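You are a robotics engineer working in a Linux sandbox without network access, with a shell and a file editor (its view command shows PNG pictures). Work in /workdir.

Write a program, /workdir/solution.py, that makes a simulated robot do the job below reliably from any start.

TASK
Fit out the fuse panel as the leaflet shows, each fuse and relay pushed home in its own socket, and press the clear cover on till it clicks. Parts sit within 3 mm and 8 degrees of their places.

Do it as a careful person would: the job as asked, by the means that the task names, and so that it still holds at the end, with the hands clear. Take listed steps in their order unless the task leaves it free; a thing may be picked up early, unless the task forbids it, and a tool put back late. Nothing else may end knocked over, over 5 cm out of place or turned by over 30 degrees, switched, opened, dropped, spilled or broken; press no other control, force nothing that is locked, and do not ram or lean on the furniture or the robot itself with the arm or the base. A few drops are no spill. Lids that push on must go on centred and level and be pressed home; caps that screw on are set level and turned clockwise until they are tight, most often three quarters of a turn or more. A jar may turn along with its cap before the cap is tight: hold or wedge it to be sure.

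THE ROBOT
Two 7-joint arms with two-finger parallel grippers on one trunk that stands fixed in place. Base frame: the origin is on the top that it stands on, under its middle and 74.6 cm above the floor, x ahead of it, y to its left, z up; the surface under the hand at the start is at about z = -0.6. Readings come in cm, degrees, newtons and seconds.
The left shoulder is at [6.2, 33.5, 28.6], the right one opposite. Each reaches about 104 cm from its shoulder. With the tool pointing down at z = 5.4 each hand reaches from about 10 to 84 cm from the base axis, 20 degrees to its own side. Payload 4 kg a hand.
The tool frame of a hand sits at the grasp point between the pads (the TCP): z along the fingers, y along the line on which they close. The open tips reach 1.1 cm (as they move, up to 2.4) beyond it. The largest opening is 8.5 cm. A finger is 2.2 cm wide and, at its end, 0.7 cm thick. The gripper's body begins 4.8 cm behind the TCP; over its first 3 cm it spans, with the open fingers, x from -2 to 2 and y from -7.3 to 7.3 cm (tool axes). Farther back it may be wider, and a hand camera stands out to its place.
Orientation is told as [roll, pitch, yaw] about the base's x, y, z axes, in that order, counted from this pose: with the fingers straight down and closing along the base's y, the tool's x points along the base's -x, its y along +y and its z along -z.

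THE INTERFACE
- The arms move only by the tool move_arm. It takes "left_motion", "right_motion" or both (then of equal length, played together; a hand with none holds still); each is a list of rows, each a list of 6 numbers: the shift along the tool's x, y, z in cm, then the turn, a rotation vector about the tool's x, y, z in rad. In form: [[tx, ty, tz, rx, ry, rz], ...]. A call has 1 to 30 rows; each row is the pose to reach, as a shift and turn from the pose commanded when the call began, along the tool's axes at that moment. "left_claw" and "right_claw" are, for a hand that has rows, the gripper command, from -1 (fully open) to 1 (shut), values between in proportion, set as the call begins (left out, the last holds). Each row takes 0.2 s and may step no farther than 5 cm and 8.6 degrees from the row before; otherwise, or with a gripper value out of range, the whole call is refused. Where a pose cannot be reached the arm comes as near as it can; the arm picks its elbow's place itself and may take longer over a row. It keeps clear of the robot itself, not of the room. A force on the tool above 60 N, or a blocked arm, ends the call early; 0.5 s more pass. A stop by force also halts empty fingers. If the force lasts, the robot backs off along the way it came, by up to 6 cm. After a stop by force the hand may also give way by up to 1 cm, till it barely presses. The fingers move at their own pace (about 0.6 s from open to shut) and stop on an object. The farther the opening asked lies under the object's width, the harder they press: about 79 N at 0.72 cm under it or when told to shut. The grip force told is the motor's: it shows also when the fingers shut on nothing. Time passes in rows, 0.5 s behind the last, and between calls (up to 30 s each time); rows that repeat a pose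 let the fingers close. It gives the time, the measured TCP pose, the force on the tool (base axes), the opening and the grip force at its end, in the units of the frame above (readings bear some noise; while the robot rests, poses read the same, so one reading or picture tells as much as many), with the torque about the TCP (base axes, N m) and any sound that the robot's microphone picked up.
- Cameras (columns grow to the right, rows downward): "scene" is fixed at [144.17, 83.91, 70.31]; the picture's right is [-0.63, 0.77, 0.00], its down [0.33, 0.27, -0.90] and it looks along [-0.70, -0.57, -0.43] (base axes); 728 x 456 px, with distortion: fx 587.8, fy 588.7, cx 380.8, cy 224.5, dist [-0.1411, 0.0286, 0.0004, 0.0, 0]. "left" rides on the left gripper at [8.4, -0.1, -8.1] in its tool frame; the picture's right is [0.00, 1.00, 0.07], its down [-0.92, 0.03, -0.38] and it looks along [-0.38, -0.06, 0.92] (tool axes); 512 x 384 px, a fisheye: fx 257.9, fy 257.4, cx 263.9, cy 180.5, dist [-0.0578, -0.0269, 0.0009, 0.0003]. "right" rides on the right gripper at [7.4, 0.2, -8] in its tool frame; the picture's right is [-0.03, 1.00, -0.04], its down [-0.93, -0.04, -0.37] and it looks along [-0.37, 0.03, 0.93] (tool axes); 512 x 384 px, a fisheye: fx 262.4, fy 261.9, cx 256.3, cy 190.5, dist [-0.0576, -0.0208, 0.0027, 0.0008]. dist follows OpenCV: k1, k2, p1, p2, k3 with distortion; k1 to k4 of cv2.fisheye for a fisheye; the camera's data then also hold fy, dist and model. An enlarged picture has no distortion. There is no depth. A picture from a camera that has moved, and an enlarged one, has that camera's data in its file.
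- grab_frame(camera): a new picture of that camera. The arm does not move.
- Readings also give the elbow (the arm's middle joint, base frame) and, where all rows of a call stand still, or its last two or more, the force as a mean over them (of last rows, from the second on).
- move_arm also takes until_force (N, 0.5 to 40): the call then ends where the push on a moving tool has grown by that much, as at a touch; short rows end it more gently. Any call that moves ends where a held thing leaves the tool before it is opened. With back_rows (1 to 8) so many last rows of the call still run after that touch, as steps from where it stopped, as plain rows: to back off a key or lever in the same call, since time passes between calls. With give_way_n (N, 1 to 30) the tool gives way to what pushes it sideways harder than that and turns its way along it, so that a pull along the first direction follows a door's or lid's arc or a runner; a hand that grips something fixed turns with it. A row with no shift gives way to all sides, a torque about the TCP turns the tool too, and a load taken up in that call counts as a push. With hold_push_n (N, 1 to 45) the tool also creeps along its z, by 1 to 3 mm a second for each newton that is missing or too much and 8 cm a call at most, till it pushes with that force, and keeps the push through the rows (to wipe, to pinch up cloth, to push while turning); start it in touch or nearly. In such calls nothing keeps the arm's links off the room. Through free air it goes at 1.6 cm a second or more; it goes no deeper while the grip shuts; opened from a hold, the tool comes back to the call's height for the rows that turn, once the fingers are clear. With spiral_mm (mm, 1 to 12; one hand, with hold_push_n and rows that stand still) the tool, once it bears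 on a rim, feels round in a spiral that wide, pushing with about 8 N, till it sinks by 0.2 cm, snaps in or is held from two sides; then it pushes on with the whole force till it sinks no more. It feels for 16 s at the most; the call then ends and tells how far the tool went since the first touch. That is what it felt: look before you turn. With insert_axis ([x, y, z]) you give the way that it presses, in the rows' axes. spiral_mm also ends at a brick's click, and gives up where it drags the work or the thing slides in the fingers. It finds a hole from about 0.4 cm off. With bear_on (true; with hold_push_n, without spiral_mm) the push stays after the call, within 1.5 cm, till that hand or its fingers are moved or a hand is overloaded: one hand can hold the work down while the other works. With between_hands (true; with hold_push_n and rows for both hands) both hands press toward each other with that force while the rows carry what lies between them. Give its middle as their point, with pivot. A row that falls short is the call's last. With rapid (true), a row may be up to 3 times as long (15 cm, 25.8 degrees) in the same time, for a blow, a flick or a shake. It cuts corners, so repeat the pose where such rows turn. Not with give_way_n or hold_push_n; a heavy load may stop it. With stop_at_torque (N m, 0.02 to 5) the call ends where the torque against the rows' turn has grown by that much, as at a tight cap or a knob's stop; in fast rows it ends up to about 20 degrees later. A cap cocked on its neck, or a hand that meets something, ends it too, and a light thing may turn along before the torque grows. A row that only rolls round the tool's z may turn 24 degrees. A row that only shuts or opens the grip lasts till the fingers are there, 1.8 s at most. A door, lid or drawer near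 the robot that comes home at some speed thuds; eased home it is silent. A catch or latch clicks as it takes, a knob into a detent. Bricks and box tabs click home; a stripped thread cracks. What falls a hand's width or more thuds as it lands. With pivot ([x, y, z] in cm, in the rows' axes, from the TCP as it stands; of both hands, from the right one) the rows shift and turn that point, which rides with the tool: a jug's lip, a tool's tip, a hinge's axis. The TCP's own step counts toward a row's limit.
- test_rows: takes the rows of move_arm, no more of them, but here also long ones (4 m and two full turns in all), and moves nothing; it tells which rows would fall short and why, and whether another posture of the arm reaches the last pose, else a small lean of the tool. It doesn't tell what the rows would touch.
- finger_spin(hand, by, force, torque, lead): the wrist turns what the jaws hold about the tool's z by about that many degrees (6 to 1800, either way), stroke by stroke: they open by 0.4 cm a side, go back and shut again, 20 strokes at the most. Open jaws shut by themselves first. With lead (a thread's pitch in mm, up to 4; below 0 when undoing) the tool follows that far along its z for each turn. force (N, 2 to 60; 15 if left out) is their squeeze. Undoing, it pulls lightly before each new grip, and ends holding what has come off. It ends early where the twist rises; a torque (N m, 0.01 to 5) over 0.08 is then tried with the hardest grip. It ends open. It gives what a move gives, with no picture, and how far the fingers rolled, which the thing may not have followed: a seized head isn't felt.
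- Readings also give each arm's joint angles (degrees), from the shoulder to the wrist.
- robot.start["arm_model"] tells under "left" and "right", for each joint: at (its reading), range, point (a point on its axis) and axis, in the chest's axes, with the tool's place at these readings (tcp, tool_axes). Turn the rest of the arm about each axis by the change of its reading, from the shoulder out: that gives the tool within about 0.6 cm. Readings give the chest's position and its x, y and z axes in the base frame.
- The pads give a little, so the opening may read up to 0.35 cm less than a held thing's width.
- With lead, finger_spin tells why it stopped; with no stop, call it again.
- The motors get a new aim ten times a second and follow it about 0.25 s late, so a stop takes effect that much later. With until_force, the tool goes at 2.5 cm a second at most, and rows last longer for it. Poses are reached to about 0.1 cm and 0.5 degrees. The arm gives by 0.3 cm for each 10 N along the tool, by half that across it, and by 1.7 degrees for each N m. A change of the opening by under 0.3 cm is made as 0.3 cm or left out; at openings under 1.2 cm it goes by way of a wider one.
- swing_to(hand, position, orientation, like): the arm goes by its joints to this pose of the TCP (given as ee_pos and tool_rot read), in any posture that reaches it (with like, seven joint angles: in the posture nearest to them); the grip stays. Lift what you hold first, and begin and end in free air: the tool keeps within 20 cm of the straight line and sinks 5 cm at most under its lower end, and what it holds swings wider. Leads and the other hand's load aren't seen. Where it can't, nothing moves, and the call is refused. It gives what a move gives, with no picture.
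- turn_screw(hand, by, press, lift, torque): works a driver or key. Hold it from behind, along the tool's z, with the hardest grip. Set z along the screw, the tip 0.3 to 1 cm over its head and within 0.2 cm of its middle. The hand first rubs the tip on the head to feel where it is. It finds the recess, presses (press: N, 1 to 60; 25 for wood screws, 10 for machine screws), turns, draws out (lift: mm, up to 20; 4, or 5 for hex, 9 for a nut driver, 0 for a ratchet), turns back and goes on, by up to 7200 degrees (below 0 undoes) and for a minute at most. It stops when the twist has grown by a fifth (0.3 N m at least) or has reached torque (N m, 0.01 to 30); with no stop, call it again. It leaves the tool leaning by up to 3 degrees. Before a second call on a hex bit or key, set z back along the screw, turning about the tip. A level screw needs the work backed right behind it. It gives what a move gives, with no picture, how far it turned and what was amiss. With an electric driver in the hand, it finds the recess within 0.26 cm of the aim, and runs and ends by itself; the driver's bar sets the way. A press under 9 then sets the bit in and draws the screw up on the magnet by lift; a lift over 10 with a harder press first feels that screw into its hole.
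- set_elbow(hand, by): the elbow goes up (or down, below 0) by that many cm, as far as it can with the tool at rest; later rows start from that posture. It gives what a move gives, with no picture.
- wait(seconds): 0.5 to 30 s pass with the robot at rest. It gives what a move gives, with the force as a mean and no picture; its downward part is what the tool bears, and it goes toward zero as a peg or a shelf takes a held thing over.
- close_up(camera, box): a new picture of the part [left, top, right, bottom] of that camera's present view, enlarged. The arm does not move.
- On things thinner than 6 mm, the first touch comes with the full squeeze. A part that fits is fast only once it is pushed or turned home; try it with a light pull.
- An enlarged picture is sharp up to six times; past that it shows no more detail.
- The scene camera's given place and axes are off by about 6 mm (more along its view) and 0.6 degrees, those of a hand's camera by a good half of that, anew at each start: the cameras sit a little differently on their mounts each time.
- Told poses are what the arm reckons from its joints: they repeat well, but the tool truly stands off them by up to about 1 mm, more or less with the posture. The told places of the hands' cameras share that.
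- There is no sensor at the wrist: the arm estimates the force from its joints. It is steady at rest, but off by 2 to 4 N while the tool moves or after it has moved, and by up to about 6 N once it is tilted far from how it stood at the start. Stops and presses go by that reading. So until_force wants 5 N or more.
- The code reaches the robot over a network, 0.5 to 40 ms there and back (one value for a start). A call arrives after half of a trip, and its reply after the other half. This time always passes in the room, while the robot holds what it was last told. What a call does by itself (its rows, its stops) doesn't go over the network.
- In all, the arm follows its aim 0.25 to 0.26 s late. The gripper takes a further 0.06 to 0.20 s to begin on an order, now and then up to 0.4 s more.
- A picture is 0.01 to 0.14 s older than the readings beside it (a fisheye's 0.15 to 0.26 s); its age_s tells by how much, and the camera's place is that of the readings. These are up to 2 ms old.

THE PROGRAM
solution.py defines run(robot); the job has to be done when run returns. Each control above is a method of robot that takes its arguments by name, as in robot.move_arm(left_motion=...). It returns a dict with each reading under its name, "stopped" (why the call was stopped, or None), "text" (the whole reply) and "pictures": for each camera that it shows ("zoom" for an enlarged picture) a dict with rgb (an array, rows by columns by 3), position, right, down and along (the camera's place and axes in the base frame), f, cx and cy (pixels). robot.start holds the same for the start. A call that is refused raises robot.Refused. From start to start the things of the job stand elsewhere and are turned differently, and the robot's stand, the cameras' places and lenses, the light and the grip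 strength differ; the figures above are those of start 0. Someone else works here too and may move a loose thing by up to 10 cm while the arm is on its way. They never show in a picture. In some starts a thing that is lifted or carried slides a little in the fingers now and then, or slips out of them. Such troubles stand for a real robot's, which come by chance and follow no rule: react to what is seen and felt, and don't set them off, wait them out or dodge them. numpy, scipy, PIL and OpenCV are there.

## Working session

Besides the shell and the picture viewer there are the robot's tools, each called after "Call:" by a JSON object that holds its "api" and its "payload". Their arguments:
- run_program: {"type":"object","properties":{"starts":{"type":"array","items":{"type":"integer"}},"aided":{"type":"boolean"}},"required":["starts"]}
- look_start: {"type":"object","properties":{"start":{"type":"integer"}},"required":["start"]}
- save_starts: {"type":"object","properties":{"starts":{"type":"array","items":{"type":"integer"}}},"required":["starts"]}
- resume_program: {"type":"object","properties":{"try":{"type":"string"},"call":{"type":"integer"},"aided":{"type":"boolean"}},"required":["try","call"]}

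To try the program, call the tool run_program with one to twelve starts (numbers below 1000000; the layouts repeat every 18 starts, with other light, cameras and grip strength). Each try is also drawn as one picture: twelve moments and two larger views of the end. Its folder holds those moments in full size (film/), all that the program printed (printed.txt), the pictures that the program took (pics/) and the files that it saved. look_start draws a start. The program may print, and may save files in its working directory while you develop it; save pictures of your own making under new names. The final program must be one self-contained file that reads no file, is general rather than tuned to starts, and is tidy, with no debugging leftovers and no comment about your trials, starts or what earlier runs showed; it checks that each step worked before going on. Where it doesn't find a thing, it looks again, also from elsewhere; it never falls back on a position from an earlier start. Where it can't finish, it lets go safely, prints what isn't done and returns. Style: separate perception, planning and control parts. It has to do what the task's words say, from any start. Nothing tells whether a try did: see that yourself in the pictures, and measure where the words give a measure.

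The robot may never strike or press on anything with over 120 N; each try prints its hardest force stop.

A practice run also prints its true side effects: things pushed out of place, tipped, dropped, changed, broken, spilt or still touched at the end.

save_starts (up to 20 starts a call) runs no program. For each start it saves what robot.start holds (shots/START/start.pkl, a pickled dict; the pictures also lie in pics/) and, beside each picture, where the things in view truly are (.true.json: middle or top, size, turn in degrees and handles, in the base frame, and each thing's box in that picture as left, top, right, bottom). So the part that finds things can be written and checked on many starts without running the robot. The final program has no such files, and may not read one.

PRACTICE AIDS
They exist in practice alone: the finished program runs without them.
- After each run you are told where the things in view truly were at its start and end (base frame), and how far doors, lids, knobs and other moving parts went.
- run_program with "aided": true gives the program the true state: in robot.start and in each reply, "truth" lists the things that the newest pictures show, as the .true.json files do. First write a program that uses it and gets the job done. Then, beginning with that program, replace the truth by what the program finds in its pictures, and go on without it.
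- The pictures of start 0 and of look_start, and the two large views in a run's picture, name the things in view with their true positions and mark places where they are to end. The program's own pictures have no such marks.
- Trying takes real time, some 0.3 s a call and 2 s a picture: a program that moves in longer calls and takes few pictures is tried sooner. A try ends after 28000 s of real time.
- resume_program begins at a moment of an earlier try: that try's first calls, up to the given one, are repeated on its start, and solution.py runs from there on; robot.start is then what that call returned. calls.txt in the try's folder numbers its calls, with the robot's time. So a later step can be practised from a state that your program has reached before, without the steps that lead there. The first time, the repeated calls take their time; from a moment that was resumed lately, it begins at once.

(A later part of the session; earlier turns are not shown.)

```bash
cd /workdir && wc -l src/*.py dev/*.py && cat src/00_head.py src/40_arm.py
```

```text
   111 src/00_head.py
    69 src/10_view.py
   187 src/11_panel.py
    67 src/12_colour.py
   336 src/13_shape.py
   127 src/14_find.py
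    86 src/15_bench.py
   227 src/30_kin.py
    46 src/31_views.py
   180 src/32_grasp.py
   121 src/40_arm.py
   212 src/41_workplace.py
   268 src/42_skills.py
    27 src/50_job.py
    11 dev/awk.py
    27 dev/base.py
    53 dev/c1.py
    60 dev/dbg.py
    13 dev/e1.py
    24 dev/e2.py
    24 dev/e3.py
    22 dev/e4.py
    27 dev/e5.py
    20 dev/e6.py
     9 dev/ed.py
    77 dev/kin0.py
    66 dev/lib.py
    13 dev/mont.py
     3 dev/mp.py
    22 dev/rec.py
    71 dev/t1.py
    23 dev/t10.py
    19 dev/t11.py
    36 dev/t12.py
    25 dev/t13.py
     5 dev/t14.py
    10 dev/t15.py
     3 dev/t16.py
    12 dev/t17.py
    33 dev/t18.py
    13 dev/t19.py
    23 dev/t2.py
    20 dev/t20.py
     6 dev/t21.py
    11 dev/t22.py
    22 dev/t23.py
    10 dev/t24.py
    24 dev/t25.py
    17 dev/t26.py
    13 dev/t27.py
    20 dev/t28.py
    24 dev/t29.py
    34 dev/t3.py
    10 dev/t30.py
    32 dev/t31.py
    23 dev/t32.py
    21 dev/t33.py
    12 dev/t34.py
     8 dev/t35.py
    10 dev/t36.py
    12 dev/t37.py
    13 dev/t4.py
    15 dev/t5.py
     4 dev/t6.py
    11 dev/t7.py
     6 dev/t8.py
    20 dev/t9.py
     9 dev/truth.py
  3215 total
"""Fit out the fuse panel: the relays, the fuses by rising rating, then the clear cover.

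Lengths are in cm, forces in N, angles in radians unless a name says degrees.
A pose is a 4 x 4 matrix in the robot's base frame.
"""
import collections
import functools
import itertools

import cv2
import numpy as np
from scipy import ndimage
from scipy.optimize import least_squares, linear_sum_assignment
from scipy.sparse import csr_matrix
from scipy.sparse.csgraph import dijkstra
from scipy.spatial.transform import Rotation

X, Y, Z = np.eye(3)
TOOL_DOWN = np.diag([-1.0, 1.0, -1.0])


class Trouble(Exception):
    """A step did not work out; the message says what was seen or felt."""


# ======================================================================================
# Geometry
# ======================================================================================

def pose(axes=np.eye(3), position=(0.0, 0.0, 0.0)):
    axes, position = np.asarray(axes, float), np.asarray(position, float)
    out = np.zeros(np.broadcast_shapes(axes.shape[:-2], position.shape[:-1]) + (4, 4))
    out[..., :3, :3], out[..., :3, 3], out[..., 3, 3] = axes, position, 1.0
    return out


def inverse(frame):
    return np.linalg.inv(frame)


def shifted(frame, shift):
    """The pose moved by a shift given in base axes."""
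    return pose(frame[..., :3, :3], frame[..., :3, 3] + shift)


def transform(frame, points):
    """Points (m, 3) of one or many frames, in the base frame: (..., m, 3)."""
    return np.asarray(points, float) @ np.swapaxes(frame[..., :3, :3], -1, -2) + frame[..., None, :3, 3]


def rotation(vectors):
    vectors = np.array(vectors, float)
    return Rotation.from_rotvec(vectors.reshape(-1, 3)).as_matrix().reshape(vectors.shape[:-1] + (3, 3))


def turn(axis, degrees):
    return rotation(np.multiply.outer(np.radians(degrees), axis))


def rotation_vector(axes):
    return Rotation.from_matrix(axes).as_rotvec()


def difference(a, b):
    """Distance and angle in degrees between two poses."""
    angle = np.linalg.norm(rotation_vector(a[:3, :3].T @ b[:3, :3]))
    return np.linalg.norm(a[:3, 3] - b[:3, 3]), np.degrees(angle)


def norm(vectors):
    return np.linalg.norm(vectors, axis=-1)


def unit(vectors):
    return vectors / np.maximum(norm(vectors), 1e-9)[..., None]


def grid(*values):
    """All combinations of the values, one to a row."""
    return np.stack(np.meshgrid(*values, indexing="ij"), -1).reshape(-1, len(values)).astype(float)


def sheet(frame, xs, ys, z=0.0):
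    """Points of a plane of the frame, laid out as a picture: rows by ys, columns by xs."""
    return transform(frame, grid(ys, xs, [z])[:, [1, 0, 2]]).reshape(len(ys), len(xs), 3)


class Box:
    """A box about a frame's origin, grown all round by a radius."""

    def __init__(self, frame, half, radius=0.0):
        self.frame, self.half, self.radius = frame, np.asarray(half, float), radius

    @classmethod
    def between(cls, frame, low, high, radius=0.0):
        low, high = np.asarray(low, float), np.asarray(high, float)
        return cls(frame @ pose(position=(low + high) / 2), np.abs(high - low) / 2, radius)

    @classmethod
    def rod(cls, a, b, radius):
        a, b = np.asarray(a, float), np.asarray(b, float)
        axes = np.linalg.svd((b - a)[:, None])[0]
        return cls(pose(axes, (a + b) / 2), [norm(b - a) / 2, 0, 0], radius)

    def distance(self, points):
        over = np.abs((points - self.frame[:3, 3]) @ self.frame[:3, :3]) - self.half
        return norm(np.maximum(over, 0)) + np.minimum(over.max(-1), 0) - self.radius

    def surface(self, spacing):
        points = grid(*[np.linspace(-h, h, int(np.ceil(2 * h / spacing)) + 1) for h in self.half])
        return transform(self.frame, points[(np.abs(points) > self.half - 1e-6).any(1)])
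# ======================================================================================
# Control: one arm with its gripper and camera
# ======================================================================================

FULL_OPENING = 8.5


class Arm:
    def __init__(self, robot, side):
        self.robot, self.side = robot, side
        self.kinematics = Kinematics(robot.start, side)
        self._read(robot.start)
        self.aim = self.tool
        self.start_view = View(robot.start["pictures"][side])
        self.told_camera = inverse(self.tool) @ self.start_view.told
        self.camera = Camera()
        self.load_balls = HAND_BALLS[:0]

    def _read(self, reply):
        self.tool = tool_pose(reply, self.side)
        self.joints = np.radians(reply[f"{self.side}_joint angles"])
        self.opening = reply[f"{self.side}_opening"]
        self.squeeze = reply[f"{self.side}_finger_force"]
        self.force = np.array(reply[f"{self.side}_force"], float)
        self.stopped = reply.get("stopped")
        self.heard = " ".join(line for line in reply.get("text", "").split("\n") if "heard" in line)

    @property
    def camera_place(self):
        return (self.told_camera @ self.camera.mount)[:3, 3]

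    @property
    def hand_balls(self):
        spread = 1 + 0.16 * max(self.opening - 3.5, 0) * np.outer([2, 2, 1, 1] + [0] * 6, [0, 1, 0, 0])
        return np.vstack([HAND_BALLS * spread, self.load_balls])

    def bulk(self):
        """Boxes for the arm as it stands."""
        rods, tool = arm_rods(self.kinematics, self.joints)
        return [Box.rod(*rod) for rod in rods] + [Box.between(tool, (-3, -5, -15), (8, 5, 1), 2.5)]

    def wait(self, seconds=0.5):
        self._read(self.robot.wait(seconds=seconds))

    def travel(self, tool, joints, boxes):
        """Goes round the boxes, by the joints, to a pose in a given posture."""
        route = plan_route(self.kinematics, self.joints, joints, boxes, self.hand_balls)
        if route is None:
            raise Trouble("no free way for the arm")
        stages = [stage for a, b in zip([self.joints] + route, route) for stage in swing_stages(self.kinematics, a, b)]
        for stage in stages[:-1]:
            self._swing(stage)
        self._swing(joints, tool)

    def _swing(self, joints, target=None, splits=3):
        """One swing or, if the robot finds no way for that, its two halves."""
        target = self.kinematics.forward(joints)[0] if target is None else target
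        angles = Rotation.from_matrix(target[:3, :3] @ TOOL_DOWN).as_euler("xyz", degrees=True)
        try:
            self._read(self.robot.swing_to(hand=self.side, position=target[:3, 3].tolist(),
                                           orientation=angles.tolist(), like=np.degrees(joints).tolist()))
        except self.robot.Refused as refusal:
            if not splits:
                raise Trouble(f"a swing was refused: {refusal}") from None
            self._swing((self.joints + joints) / 2, None, splits - 1)
            self._swing(joints, target, splits - 1)
        self._settle_aim(target)
        if not self.arrived:
            raise Trouble(f"a swing fell short: {self.stopped}")

    def _settle_aim(self, target):
        distance, degrees = difference(self.tool, target)
        self.arrived = not self.stopped and distance < 0.4 and degrees < 2.0
        self.aim = target if self.arrived else self.tool

    def move(self, target, opening=None, speed=15.0, rest=0, **options):
        """Goes straight to a pose at a speed in cm/s, then stands still for some rows."""
        step = inverse(self.aim) @ target
        row = np.r_[step[:3, 3], rotation_vector(step[:3, :3])]
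        count = int(np.clip(np.ceil(max(norm(row[:3]) * 5 / speed, norm(row[3:]) / 0.13)), 1, 30 - rest))
        options[f"{self.side}_motion"] = [(row * min(k / count, 1)).tolist() for k in range(1, count + rest + 1)]
        if opening is not None:
            options[f"{self.side}_claw"] = float(np.clip(1 - 2 * opening / FULL_OPENING, -1, 1))
        try:
            self._read(self.robot.move_arm(**options))
        except self.robot.Refused as refusal:
            raise Trouble(f"a move was refused: {refusal}") from None
        self._settle_aim(target)
        if "hold_push_n" in options:
            self.aim = self.tool

    def set_opening(self, opening):
        self.move(self.aim, opening)

    def pixel(self, point):
        return self.start_view.project(point, self.tool @ self.told_camera @ self.camera.mount)

    def whole_view(self):
        return View(self.robot.grab_frame(camera=self.side)["pictures"][self.side], self.camera)

    def enlarge(self, low, high):
        low, high = (np.clip(corner, 0, self.start_view.size) for corner in (low, high))
        if (high - low).min() < 16:
            raise Trouble("the place is out of the camera's view")
        reply = self.robot.close_up(camera=self.side, box=[float(v) for v in (*low, *high)])
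        return View(reply["pictures"]["zoom"], self.camera)

    def close_up(self, point, radius):
        """An enlarged picture of a ball about a point."""
        pixels = self.pixel(point + radius * unit(grid(*[[-1, 0, 1]] * 3)))
        middle, half = (pixels.min(0) + pixels.max(0)) / 2, np.ptp(pixels, axis=0).max() / 2
        return self.enlarge(middle - half, middle + half)

    def wide_views(self):
        """Most of what the camera sees above the fingers, in two halves."""
        views = []
        for way in (-1, 1):
            corners = self.camera_place + np.array([(0.42, 0.8 * way, 1), (-0.48, -0.08 * way, 1)]) @ SIGHT_AXES.T
            pixels = self.pixel(transform(self.tool, corners))
            views.append(self.enlarge(pixels.min(0), pixels.max(0)))
        return views
```

```bash
cd /workdir && cat src/42_skills.py src/50_job.py
```

```text
# ======================================================================================
# Control: taking, laying down, inserting and pushing home
# ======================================================================================

ENTRY_SHARE = 0.45      # of its stroke, a thing goes in under a light push
TOUCH, LIGHT_PUSH, FIRM_PUSH = 10, 9, 44


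class Fitter:
    def __init__(self, place):
        self.place = place
        self.held, self.grip, self.width = None, None, None
        self.last_seen = {}
        self.snapped = set()

    @property
    def arm(self):
        return self.place.arm

    def _views_of(self, thing, centre):
        return self.arm.wide_views() if thing.kind == "cover" else [self.arm.close_up(centre, thing.radius + 0.8)]

    def _lose(self, thing, spot):
        self.last_seen[thing.kind] = spot
        if thing in self.place.loose:
            self.place.loose.remove(thing)

    # ---- choosing what to do

    def _spots(self, thing, carrier):
        place = self.place
        return free_spots(thing, carrier, place.arms[0], place.panel, place.clutter(thing))

    def _handy_poses(self, thing, carrier):
        place = self.place
        return handy_poses(thing, self._spots(thing, carrier), place.arms[0], place.clutter(thing))

    def plan(self, thing, socket):
        """A transfer straight into the socket or, failing that, to a handier place; and which of both it is."""
        place = self.place
        seats = both_ways_round(thing.seat(socket, ENTRY_SHARE * thing.stroke))
        for skews_deg, arm in itertools.product(([0], [15, -15, 28, -28]), place.arms):
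            boxes = place.obstacles(arm, thing)
            plan = plan_transfer(arm, thing, seats, boxes, True)
            if plan:
                return plan, True
            handy = self._handy_poses(thing, arm)
            for skew_deg in skews_deg:
                plan = plan_transfer(arm, thing, handy, boxes, False, skew_deg)
                if plan:
                    return plan, False
        raise Trouble("the fingers cannot get at it")

    # ---- taking and holding

    def _look_again(self, thing):
        """Checks from close by that the thing still lies where the plan has it, and sharpens its pose."""
        place, before = self.place, thing.frame
        views = self._views_of(thing, thing.centre)
        if place.lies_squarely(thing):
            quality, frame = fit_lying(views, thing, thing.centre, place.panel.bench, place.solids())
        else:
            quality, frame = best_fit(views, thing, [before], (0.15, 0.15, 0.01, 0.3, 0.3, 1), place.solids())
        if quality < min(0.45, 0.65 * thing.quality):
            self._lose(thing, thing.centre)
            raise Trouble("it is no longer where it was seen")
        thing.frame = min(both_ways_round(frame), key=lambda way: difference(way, before)[1])
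        distance, degrees = difference(thing.frame, before)
        if distance > 0.5 or degrees > 7:
            raise Trouble("it lies a little differently")

    def _hold(self, thing, grip, width):
        self.held, self.grip, self.width = thing, grip, width
        points = transform(inverse(grip), np.vstack([box.surface(3.0) for box in thing.boxes(np.eye(4))]))
        self.arm.load_balls = np.c_[points, np.full(len(points), 0.5)]

    def _close_on(self, tool, width, opening):
        """Goes the last bit to a thing by feel and shuts the fingers; tells whether they found its width."""
        arm = self.arm
        arm.move(tool, until_force=TOUCH)
        if difference(arm.tool, tool)[0] > 0.3:
            return False
        arm.set_opening(0.0)
        if -0.45 < arm.opening - width < 0.2:
            return True
        arm.set_opening(opening)
        return False

    def take(self, plan):
        place, arm, thing = self.place, plan.arm, plan.thing
        high, hover, _, _ = pick_path(thing.frame @ plan.skew @ plan.grip)
        arm.travel(high, plan.joints, place.obstacles(arm))
        arm.move(hover, plan.opening, rest=3)
        self._look_again(thing)
        _, _, tool, lifted = pick_path(thing.frame @ plan.skew @ plan.grip)
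        arm.move(backed_off(tool, 3.5))
        if not self._close_on(tool, plan.width, plan.opening):
            thing.quality = 0.0
            raise Trouble("the fingers did not close on it")
        place.loose.remove(thing)
        self._hold(thing, plan.grip @ pose(position=(inverse(tool) @ arm.tool)[:3, 3] * [1, 0, 1]), plan.width)
        arm.move(lifted, speed=10, rest=2)
        self._check_grip()

    def _check_hold(self):
        self.held.frame = self.arm.tool @ inverse(self.grip)
        if self.arm.opening < self.width - 0.55:
            raise Trouble("it has slipped out of the fingers")

    def _check_grip(self):
        """Sees how the thing sits in the fingers; tells by how much it has shifted."""
        self._check_hold()
        thing, before = self.held, self.held.frame
        share, frame = fit_in_hand(self._views_of(thing, thing.centre), thing, self.arm.tool, self.grip)
        if share < 0.3:
            raise Trouble("it cannot be made out in the fingers")
        thing.frame, self.grip = frame, inverse(frame) @ self.arm.tool
        return norm(transform(frame, thing.skin()) - transform(before, thing.skin())).max()

    def _carry(self, targets):
        """Brings the held thing over one of the target poses, and returns that."""
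        boxes = self.place.obstacles(self.arm)
        for target, joints in itertools.islice(plan_placings(self.arm, self.grip, self.width, targets, boxes), 3):
            try:
                self.arm.travel(place_path(target @ self.grip)[0], joints, boxes)
                return target
            except Trouble as trouble:
                self._check_hold()
                print(f"Trying another way: {trouble}")
                self._rise()
        raise Trouble("it cannot be brought there as it is held")

    def _rise(self):
        self.arm.move(shifted(self.arm.aim, LIFT * Z), speed=10)

    def _let_go(self, gap):
        self.held, self.arm.load_balls = None, HAND_BALLS[:0]
        self.arm.set_opening(self.width + gap)
        self._rise()

    def lay_down(self, targets):
        arm, thing = self.arm, self.held
        target = self._carry(targets)
        arm.move(shifted(target, 2.5 * Z) @ self.grip)
        self._check_hold()
        arm.move(shifted(target, 0.03 * Z) @ self.grip, until_force=TOUCH)
        self._check_hold()
        thing.frame = target
        self.place.loose.insert(0, thing)
        self._let_go(1.3)

    # ---- fitting

    def _push(self, index, force, **options):
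        arm = self.arm
        arm.move(arm.aim, hold_push_n=force, insert_axis=(-arm.aim[2, :3]).tolist(), **options)
        if "snap" in arm.heard or "click" in arm.heard:
            self.snapped.add(index)

    def insert(self, index, targets):
        """Stands the held thing in its socket with a light push, and lets go of it."""
        place, arm, thing = self.place, self.arm, self.held
        target = self._carry(targets)
        socket = pose(target[:3, :3], place.panel.socket(index)[:3, 3])
        arm.move(thing.seat(socket, -3.6) @ self.grip, rest=2)
        for aside in (0, 0.3, -0.3):
            if self._check_grip() > 0.3:
                if not is_clear(place_path(shifted(target, 0.4 * Z) @ self.grip), [self.width], place.obstacles(arm)):
                    raise Trouble("it has slid in the fingers")
                arm.move(thing.seat(socket, -3.6) @ self.grip)
            arm.move(thing.seat(socket @ pose(position=aside * X), -0.25) @ self.grip, until_force=TOUCH)
            self._check_hold()
            if thing.tip_in(socket)[2] > 0.8:
                raise Trouble("something is in its way")
            self._push(index, LIGHT_PUSH, rest=2, spiral_mm=4)
            self._check_hold()
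            tip = thing.tip_in(socket)
            if tip[2] < -0.25 and norm(tip[:2]) < 0.7:
                thing.frame = thing.seat(socket, min(-tip[2], thing.stroke))
                place.placed[index] = thing
                self._let_go(RELEASE_GAP)
                return
            arm.move(thing.seat(socket, -3.6) @ self.grip, speed=6, rest=2)
        raise Trouble("it did not find its socket")

    def push_home(self, index):
        """Takes a thing that stands in its socket squarely from above, and pushes till it snaps in."""
        place, arm = self.place, self.arm
        thing, boxes = place.placed[index], place.obstacles(arm)
        grips, width = square_grips(thing), 2 * thing.half[0]
        paths = place_path(thing.frame @ grips)
        _, way, joints = next(best_postures(arm.kinematics, paths, np.zeros(2), arm.joints, boxes), (None, None, None))
        if way is None:
            raise Trouble("its socket is out of reach")
        arm.travel(paths[way, 0], joints[0], boxes)
        arm.move(shifted(paths[way, 1], 3 * Z), width + 0.9, rest=2)
        if not self._close_on(paths[way, 1], width, width + 0.9):
            self._lose(place.placed.pop(index), thing.centre)
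            raise Trouble("it does not stand in its socket")
        self._hold(thing, grips[way], width)
        for rows in (6, 10, 14):
            self._push(index, FIRM_PUSH, rest=rows)
            if index in self.snapped:
                break
        else:
            arm.move(shifted(arm.aim, 1.5 * Z), until_force=TOUCH)
            if not arm.stopped:
                del place.placed[index]
                raise Trouble("it did not snap in")
            self._push(index, FIRM_PUSH, rest=10)
        thing.frame = thing.seat(place.panel.socket(index), thing.stroke)
        self._let_go(0.9)

    def recover(self):
        """Leaves the hand empty and in free air."""
        place, arm, thing = self.place, self.arm, self.held
        if gaps(place.obstacles(arm), carried(arm.tool, arm.hand_balls)).min() < 2.0:
            self._rise()
        if thing is None:
            return
        arm.wait()
        for poses in (lambda: self._handy_poses(thing, arm), lambda: poses_as_held(thing, self._spots(thing, arm))):
            try:
                self._check_hold()
                self.lay_down(poses())
                thing.quality = 0.0
                return
            except Trouble as trouble:
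                print(f"Not laid down: {trouble}")
        self._lose(thing, thing.centre)
        if arm.opening > 0.3:
            arm.move(shifted(arm.aim, -30 * Z), until_force=TOUCH)
        self._let_go(1.3)

    def advance(self, index):
        """Takes the next step for a socket; tells whether its thing is home."""
        place = self.place
        kind, socket = place.labels[index], place.panel.socket(index)
        if index in place.placed:
            place.use(place.arms[0])
            self.push_home(index)
            return True
        if not any(thing.kind == kind for thing in place.loose) or kind in self.last_seen:
            place.search(kind, self.last_seen.pop(kind, None))
        thing = next(thing for thing in place.loose if thing.kind == kind)
        if thing.quality == 0.0:
            place.inspect(thing, 3.0)
            if thing.quality < 0.45:
                self._lose(thing, thing.centre)
                raise Trouble("it is no longer where it was seen")
        plan, inserting = self.plan(thing, socket)
        place.use(plan.arm)
        self.take(plan)
        if inserting:
            self.insert(index, plan.targets)
        else:
            self.lay_down(plan.targets)
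        return False

    def fit(self, index):
        for _ in range(12):
            try:
                if self.advance(index):
                    return True
            except Trouble as trouble:
                print(f"{self.place.labels[index]}: {trouble}")
                self.recover()
        return False
# ======================================================================================
# The job
# ======================================================================================

LEAFLET_ORDER = (*RELAYS, *FUSES, "cover")


def run(robot):
    place = Workplace(robot)
    fitter = Fitter(place)
    try:
        place.take_stock()
    except Trouble as trouble:
        print(f"Nothing is fitted: {trouble}.")
        return
    to_do = sorted(range(len(place.labels)), key=lambda index: LEAFLET_ORDER.index(place.labels[index]))
    try:
        for index in list(to_do):
            if (place.labels[index] != "cover" or to_do == [index]) and fitter.fit(index):
                to_do.remove(index)
    except Trouble as trouble:
        print(f"Stopping: {trouble}.")
    place.park(place.arm)
    if to_do:
        print("Not fitted:", ", ".join(place.labels[index] for index in to_do))
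    else:
        print("All relays and fuses are home, and the cover is on.")
```

```bash
cd /workdir && cat src/41_workplace.py
```

```text
# ======================================================================================
# Control: moving about the workplace and looking at it
# ======================================================================================

class Workplace:
    """What is known of the bench, and the moves by which the robot gets to know it. One arm works at a time."""

    def __init__(self, robot):
        self.start_views = [View(picture) for picture in robot.start["pictures"].values()]
        self.arms = [Arm(robot, side) for side in ("left", "right")]
        self.arm = None
        self.stand = robot_stand([arm.kinematics.shoulder for arm in self.arms])
        self.fixtures = [Box.between(np.eye(4), (-60, -150, -20), (160, 150, 25))]      # until the bench is surveyed
        self.floor = []
        self.panel, self.labels, self.relay_words, self.sightings = None, [], {}, {}
        self.casts_deg = range(-15, 16, 5)
        self.loose, self.placed = [], {}

    def thing_boxes(self, without=None):
        return [box for thing in (*self.loose, *self.placed.values()) if thing is not without for box in thing.boxes(thing.frame)]

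    def solids(self):
        """What is known exactly enough to tell what it hides: the panel with all that stands in it."""
        return self.panel.boxes() + [box for thing in self.placed.values() for box in thing.boxes(thing.frame)]

    def clutter(self, without=None):
        return self.stand + self.fixtures + self.thing_boxes(without)

    def obstacles(self, arm, without=None):
        """What an arm has to keep clear of once it is the working one."""
        resting = [other for other in self.arms if other is not arm and other is not self.arm]
        return self.clutter(without) + self.floor + [box for other in resting for box in other.bulk()]

    def go_to_any(self, arm, tools, costs):
        """Goes to the cheapest of the poses that can be reached, if any."""
        boxes = self.obstacles(arm)
        free = gaps(boxes, carried(tools, arm.hand_balls)).min(1) > 2.0
        tools, costs = tools[free], costs[free]
        for _, k, joints in itertools.islice(best_postures(arm.kinematics, tools[:, None], costs, arm.joints, boxes), 4):
            try:
                arm.travel(tools[k], joints[0], boxes)
                return True
            except Trouble as trouble:
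                print(f"Trying another way: {trouble}")
        return False

    def park(self, arm):
        spots = np.array([(22, 60, 42), (35, 55, 45)]) * [1, np.sign(arm.kinematics.shoulder[1]), 1]
        tools = pose(turn(Z, np.arange(0, 360, 30)) @ TOOL_DOWN, spots[:, None]).reshape(-1, 4, 4)
        self.go_to_any(arm, tools, np.repeat([0.0, 10.0], 12))

    def use(self, arm):
        """Makes an arm the working one; its camera is calibrated the first time."""
        if arm is not self.arm:
            self.park(next(other for other in self.arms if other is not arm))
            self.arm = arm
        if arm.camera.palette is None:
            self._sight_panel()
            self._calibrate()

    def look_from(self, side, target, distances, spare=4.0):
        """Brings the camera before a target, as nearly from the given side as it can."""
        arm = self.arm
        tools, costs = view_poses(arm.camera_place, target, unit(side), distances)
        eyes = transform(tools, [arm.camera_place])[:, 0]
        clear = in_sight(eyes, target, self.stand, spare)
        if self.floor:
            clear &= in_sight(eyes, target + Z, self.fixtures, 0.0)
        arrived = self.go_to_any(arm, tools[clear], costs[clear])
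        arm.wait()
        return arrived

    # ---- the panel

    def find_panel(self):
        score, self.panel = max((search_panel(view) for view in self.start_views), key=lambda found: found[0])
        for arm, spot in itertools.product(self.arms, ((50, 20, 0), (30, 0, 0), (60, 45, 0))):
            if score < 0.6:
                self.arm = arm
                if self.look_from(Z, np.multiply(spot, [1, np.sign(arm.kinematics.shoulder[1]), 1]), (60, 52)):
                    score, self.panel = search_panel(arm.whole_view())
                self.park(arm)
        if score < 0.6:
            raise Trouble("the fuse panel is nowhere to be seen")
        # The first arm is the one that stands nearer, and rather before the leaflet than behind it.
        self.arms.sort(key=lambda arm: norm(arm.kinematics.shoulder - self.panel.centre) + 0.3 * arm.kinematics.shoulder @ self.panel.frame[:3, 1])
        self.arm = None
        self.use(self.arms[0])

    def _sight_panel(self):
        outward = unit((self.panel.centre - self.arm.kinematics.shoulder) * [1, 1, 0])
        sightings = self.sightings.setdefault(self.arm.camera, [])
        for azimuth_deg in (180, 90, 0, -90, -135, 135, 45, -45):
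            if len(sightings) < 4 and self.look_from(Z + 0.7 * turn(Z, azimuth_deg) @ outward, self.panel.centre, (38, 44, 50, 56), 8):
                self._add_sighting()
        if len(sightings) < 3:
            raise Trouble("the panel's pads could not be made out")

    def _add_sighting(self):
        sighting = sight_panel(self.arm.close_up(self.panel.centre, 12.5), self.panel)
        if sighting:
            self.sightings[self.arm.camera].append(sighting)

    def _calibrate(self):
        self.panel, mounts = calibrate(self.sightings, self.panel)
        for camera, mount in mounts.items():
            camera.mount = mount
            camera.palette = Palette([view for view, _, _ in self.sightings[camera]], self.panel)

    def read_panel(self):
        if not self.look_from(Z, self.panel.centre, (36, 42, 50), 8):
            raise Trouble("the panel's labels could not be looked at")
        views = [self.arm.close_up(spot, 6.0) for spot in self.panel.place(grid((-4.5, 4.5), (-4.5, 0.0), [0]))]
        self.labels = read_labels(views, self.panel) + ["cover"]
        self.relay_words = {kind: relay_word(views, self.panel, index) for index, kind in enumerate(self.labels) if kind in PALE_RELAYS}

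    # ---- the loose things

    def survey(self, viewpoints):
        """Wide views of the bench round the panel, each from where most that is new can be seen."""
        arm, views = self.arm, []
        cells = self.panel.place(grid(range(-48, 49, 4), range(-32, 37, 4), [-PANEL_HEIGHT]))
        tools, times_seen = survey_poses(arm.camera_place, self.panel), np.zeros(len(cells))
        for _ in range(viewpoints):
            gain = covered(tools, arm.camera_place, cells) @ 0.45 ** times_seen
            if self.go_to_any(arm, tools, 25 * (1 - gain / gain.max())):
                arm.wait()
                views += arm.wide_views()
                eye = views[-1].position
                times_seen += covered(arm.tool, arm.camera_place, cells) & in_sight(eye, cells, self.stand + arm.bulk()[:2])
                tools = tools[norm(transform(tools, [arm.camera_place])[:, 0] - eye) > 10]
                if not self.floor and covered(arm.tool, arm.camera_place, self.panel.centre[None])[0]:
                    self._add_sighting()
        return views

    def take_stock(self):
        """Finds the panel, what its labels ask for, the parts, the cover and all that is in the way."""
        self.find_panel()
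        views = self.survey(7)
        self._calibrate()
        self.read_panel()
        panel = self.panel
        candidates = find_things(views, self.labels, panel, self.solids())
        self.floor = [Box.between(np.eye(4), (-200, -200, -20), (200, 200, panel.bench + 0.05))]
        self.loose = choose_parts(candidates, self.labels, self.casts_deg)
        self._map_fixtures(views, [thing for thing in self.loose if thing.quality > 0.57 or thing.kind == "cover"])
        self._confirm(candidates, self.labels, [])
        self._map_fixtures(views, self.loose)
        self.casts_deg = [np.median([0] + [(thing.hue - HUES_DEG[thing.kind] + 180) % 360 - 180 for thing in self.loose if thing.is_fuse])]

    def _map_fixtures(self, views, things):
        solids = self.stand + self.panel.boxes() + [box for thing in things for box in thing.boxes(thing.frame)]
        racks = find_racks(views, self.panel, solids)
        self.fixtures = self.panel.boxes() + racks + [Relief(views, self.panel, solids + racks)]

    def lies_squarely(self, thing):
        return any(abs(thing.centre[2] - self.panel.bench - rest[2, 3]) < 0.05 and abs(thing.frame[2, :3] @ rest[2, :3]) > 0.9995
                   for rest in thing.rests)

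    def _is_plain(self, thing):
        """Whether the wide views leave no doubt about what a thing is and how it lies."""
        alone = min(box.distance(thing.centre) for box in self.clutter(thing)) > 3.0
        return thing.quality > 0.6 and alone and self.lies_squarely(thing) and thing.kind not in PALE_RELAYS

    def _confirm(self, candidates, kinds, others):
        """Chooses among the candidates, looking closely at each chosen one that is in doubt."""
        inspected = []
        while True:
            chosen = choose_parts(candidates, kinds, self.casts_deg)
            self.loose = chosen + others
            doubtful = [thing for thing in chosen if thing not in inspected and not self._is_plain(thing)]
            if not doubtful:
                return chosen
            inspected.append(min(doubtful, key=lambda thing: norm(thing.centre - self.arm.tool[:3, 3])))
            self.inspect(inspected[-1])

    def inspect(self, thing, reach=1.3):
        """Looks at a thing from several sides, the first of them its top's, and finds its pose anew."""
        is_cover, views, fit = thing.kind == "cover", [], (0.0, thing.frame)
        first = unit(thing.frame[:3, 2] * [1, 1, 0] + 0.01 * (thing.centre - self.panel.centre) * [1, 1, 0])
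        for azimuth_deg in (0, 100, -100):
            if self.look_from(Z + 0.8 * turn(Z, azimuth_deg) @ first, thing.centre, (34, 42, 50) if is_cover else (24, 32, 42, 52), 1.5):
                views.append(self.arm.close_up(thing.centre, thing.radius + reach))
                fit = fit_lying(views, thing, thing.centre, self.panel.bench, self.solids(), reach)
                if len(views) == 2 and fit[0] > (0.5 if is_cover else 0.66):
                    break
        if views and not is_cover:
            leaning_fit = fit_anyhow(views, thing, thing.centre, self.solids())
            fit = leaning_fit if leaning_fit[0] > fit[0] + 0.06 else fit
        thing.quality, thing.frame = fit
        if views and thing.is_fuse:
            thing.hue = measure_hue(views, thing)
        if views and thing.kind in PALE_RELAYS and len(self.relay_words) == 2:
            thing.horn_evidence = horn_evidence(views, thing, self.relay_words)
        return views

    def search(self, kind, spot):
        """Looks for a missing thing, first round the spot where it last was, then all over the bench."""
        views, others = [], list(self.loose)
        for sides in ((X, -X), (Y, -Y), ()) if spot is not None else ((),):
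            for side in sides:
                if self.look_from(Z + 0.35 * self.panel.frame[:3, :3] @ side, np.r_[spot[:2], self.panel.bench], (42, 50)):
                    views += self.arm.wide_views()
            if not sides:
                views = self.survey(9)
            region = Box(pose(position=spot), (0, 0, 60), 24) if sides else None
            candidates = [thing for on_panel in (False, True) for thing in
                          find_things(views, [kind], self.panel, self.panel.boxes() + self.thing_boxes(), on_panel, region)]
            if any(thing.quality > 0.46 for thing in self._confirm(candidates, [kind], others)):
                return
            self.loose = list(others)
        raise Trouble("it is nowhere to be seen")
```

```bash
cd /workdir && cat src/32_grasp.py
```

```text
# ======================================================================================
# Planning: how to take a thing and where to put it
# ======================================================================================

Transfer = collections.namedtuple("Transfer", "cost arm thing skew grip width opening joints targets")
LIFT = 9.0
RELEASE_GAP = 0.4


def both_ways_round(frames):
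    """The poses, and the same poses turned by half a turn about their z, which leaves a thing the same."""
    frames = np.reshape(frames, (-1, 4, 4))
    return np.vstack([frames, frames @ pose(turn(Z, 180))])


def backed_off(tools, distance):
    return tools @ pose(position=-distance * Z)


def pick_path(tools):
    """Arriving, looking, gripping and lifted: (..., 4, 4, 4)."""
    hover = backed_off(tools, 7.0)
    return np.stack([shifted(hover, 4 * Z), hover, tools, shifted(tools, LIFT * Z)], -3)


def place_path(tools):
    return np.stack([shifted(tools, LIFT * Z), tools], -3)


def grip_ways(thing, frame, inserting):
    """The ways to close the fingers on two sides of a thing: tool poses in its frame, widths and costs.

    For inserting, the fingers have to point more or less along the pins.
    """
    spans = [(X, 2 * thing.half[0], 0.0, 0.0), (Y, 2 * thing.half[1], 0.0, 6.0 * (thing.kind == "cover"))]
    if thing.kind != "cover":
        spans.append((Z, thing.half[2] - thing.tip, -thing.stroke / 2, 8.0))
    ways, widths, costs = [], [], []
    for (axis, width, middle, cost), way in itertools.product(spans, (1, -1)):
        for along in turn(axis, np.arange(0, 360, 5)) @ np.roll(axis, 1):
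            axes = np.stack([np.cross(way * axis, along), way * axis, along], -1)
            ways.append(pose(axes, middle * Z - fingertip(width) * along))
            widths.append(width)
            costs.append(cost)
    ways, widths = np.array(ways), np.array(widths)
    camera_up, slant, pointing_up = (frame @ ways)[:, 2, :3].T
    tilt, lean = np.degrees(np.arccos(np.clip([-pointing_up, -ways[:, 2, 2]], -1, 1)))
    costs = costs + 0.04 * tilt + (np.maximum(tilt - 50, 0) / 7) ** 2 + inserting * 0.17 * lean
    good = (tilt < 67) & (np.abs(slant) < 0.5) & (camera_up > -0.6) & (lean < (47 if inserting else 181))
    return ways[good], widths[good], costs[good]


def grips_along(thing, way):
    """Shifts one way of gripping over the thing's sides: the tool poses that hold well, and their costs."""
    if abs(way[2, 1]) > 0.5:
        touches = np.array([(x, y + t, 0) for x, y in thing.pins for t in spread(-thing.pin_half, thing.pin_half, 0.1)])
        area, overlap = 0.06, 0.15
    else:
        touches = grid(*[[0] if abs(closing) > 0.5 else spread(-h, h, 0.1) for h, closing in zip(thing.half, way[:3, 1])])
        area, overlap = 0.01, 0.0
    across, along = (touches @ way[:3, [0, 2]] + [0, overlap]).T
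    shifts = grid(np.arange(-1.8, 1.81, 0.2), [0], np.arange(along.min() + 0.3, min(along.max(), along.min() + 3.2) + 0.4, 0.07))
    held = (np.abs(across - shifts[:, :1]) < 1.1) & (along < shifts[:, 2:])
    good = held.sum(1) * area > 0.28
    if thing.kind == "cover":
        width = 2 * np.abs(way[:3, 1]) @ thing.half
        good &= clearance(way @ pose(position=shifts), [width], thing.boxes(np.eye(4))[1:], 1.5) > 0.25
    held, shifts = held[good], shifts[good]
    off_middle = norm(held @ touches * [1, 1, 0.4]) / held.sum(1)
    return way @ pose(position=shifts), 2 / (held.sum(1) * area) + 1.5 * off_middle + 0.1 * np.abs(shifts[:, 0])


def clearance(tools, openings, boxes, depth=np.inf):
    """How much room the gripper has at each pose, or its part within a depth from the fingertips."""
    skin = np.vstack([gripper_skin(round(opening, 1)) for opening in openings])
    skin = skin[skin[:, 2] > skin[:, 2].max() - depth]
    return gaps(boxes, carried(tools, skin), 1.0).min(-1)


def is_clear(path, openings, boxes):
    """Whether the gripper passes along a path of poses that have the same orientation."""
    shares = np.array([0, 0.15, 0.5, 0.85, 1])[:, None, None, None]
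    return clearance(path[:-1] + shares * np.diff(path, axis=0), openings, boxes).min() > 0


def roomy_grips(grips, costs, frame, path_of, openings, boxes):
    """Those of the grips for which there is room at a pose of the thing, best first, with new costs."""
    room = clearance(frame @ grips, openings, boxes, 1.5)
    grips, costs = grips[room > 0], (costs + 2.5 * np.maximum(0.3 - room, 0))[room > 0]
    order = costs.argsort()
    for rank in (0, 1, 2, 4, 8, 16, 32, 64, 128):
        if rank < len(order) and is_clear(path_of(frame @ grips[order[rank]]), openings, boxes):
            return grips[order[rank:]], costs[order[rank:]]
    return grips[:0], costs[:0]


def plan_transfer(arm, thing, targets, boxes, inserting, skew_deg=0.0):
    """The best way for an arm to take a thing and bring it into one of the target poses, or None.

    With a skew the fingers come askew by that angle, and turn the thing as they close.
    """
    skew = inverse(thing.frame) @ pose(turn(Z, skew_deg) @ thing.frame[:3, :3], thing.centre)
    frame = thing.frame @ skew
    ways, widths, way_costs = grip_ways(thing, frame, inserting)
    at_pick, at_both, plans = {}, {}, []

    def can_pick(k):
        for spare in (2.6,) if skew_deg else (1.3, 0.6):
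            grips, costs = roomy_grips(*grips_along(thing, ways[k]), frame, pick_path, [widths[k], widths[k] + spare], boxes)
            if len(grips):
                at_pick[k] = grips, costs + 2.0 * (spare < 1), widths[k] + spare
                return True
        return False

    def can_place(k, target):
        at_both[k, target] = roomy_grips(*at_pick[k][:2], targets[target], place_path, [widths[k], widths[k] + RELEASE_GAP], boxes)
        return len(at_both[k, target][0]) > 0

    picks = best_postures(arm.kinematics, pick_path(frame @ ways), way_costs, arm.joints, boxes, can_pick)
    for pick_cost, k, joints in itertools.islice(picks, 25):
        places = best_postures(arm.kinematics, place_path(targets @ ways[k]), np.zeros(len(targets)), joints[-1], boxes,
                               functools.partial(can_place, k))
        for place_cost, target, _ in itertools.islice(places, 1):
            grips, costs = at_both[k, target]
            plans.append(Transfer(pick_cost + place_cost + costs[0], arm, thing, skew, grips[0], widths[k], at_pick[k][2],
                                  joints[0], targets))
        if len(plans) == 3:
            break
    return min(plans, key=lambda plan: plan.cost, default=None)


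def plan_placings(arm, grip, width, targets, boxes):
    """Yields those of the target poses that suit a thing in the hand, best first, each with the posture above it."""
    paths = place_path(targets @ grip)
    places = best_postures(arm.kinematics, paths, np.zeros(len(paths)), arm.joints, boxes,
                           lambda k: is_clear(shifted(paths[k], 0.4 * Z), [width], boxes))
    return ((targets[k], joints[0]) for _, k, joints in places)


def free_spots(thing, carrier, fitter, panel, clutter):
    """The best free spots on the bench for one arm to lay a thing down and another to take it, with their costs."""
    spots = panel.place(grid(range(-45, 46, 4), range(-30, 31, 4), [-PANEL_HEIGHT]))
    spots = spots[gaps(clutter, np.c_[spots, np.full(len(spots), thing.radius + 2.0)]) > 0]
    reaches = np.array([norm((spots - arm.kinematics.shoulder)[:, :2]) for arm in (carrier, fitter)])
    costs = 0.08 * norm(spots - thing.centre) + 0.05 * norm(spots - panel.centre)
    costs += 0.5 * np.maximum(np.abs(reaches - [[50], [60]]) - 18, 0).sum(0)
    return [(spots[k], costs[k]) for k in costs.argsort()[:24]]


def all_round(rest, spot):
    return pose(turn(Z, np.arange(0, 360, 30)), spot) @ rest


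def handy_poses(thing, spots, fitter, clutter):
    """Poses in which a thing can lie at the spots so that an arm can take it for inserting."""
    frames, tools, costs = [], [], []
    for rest in thing.rests:
        ways, _, way_costs = grip_ways(thing, rest, True)
        for spot, cost in spots:
            for frame in all_round(rest, spot):
                frames.append(frame)
                tools.append(shifted(frame @ ways[way_costs.argmin()], 0.5 * Z))
                costs.append(cost)
    paths = pick_path(np.reshape(tools, (-1, 4, 4)))
    handy = best_postures(fitter.kinematics, paths[:, ::2], costs, None, clutter,
                          lambda k: gaps(clutter, carried(paths[k], HAND_BALLS)).min() > 0.5)
    return both_ways_round([frames[k] for _, k, _ in itertools.islice(handy, 14)])


def poses_as_held(thing, spots):
    """Poses in which a thing just touches the bench at the spots, tilted as it is."""
    axes = thing.frame[:3, :3]
    rest = pose(axes, -(thing.skin() @ axes[2]).min() * Z)
    return np.reshape([all_round(rest, spot) for spot, _ in spots[:8]], (-1, 4, 4))


def square_grips(thing):
    """The two ways to hold a thing from straight above by its broad sides."""
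    reach = min(2 * thing.half[2] - 0.55, 1.6)
    return both_ways_round(pose(turn(Z, 90) @ TOOL_DOWN, (thing.half[2] - reach + fingertip(2 * thing.half[0])) * Z))
```

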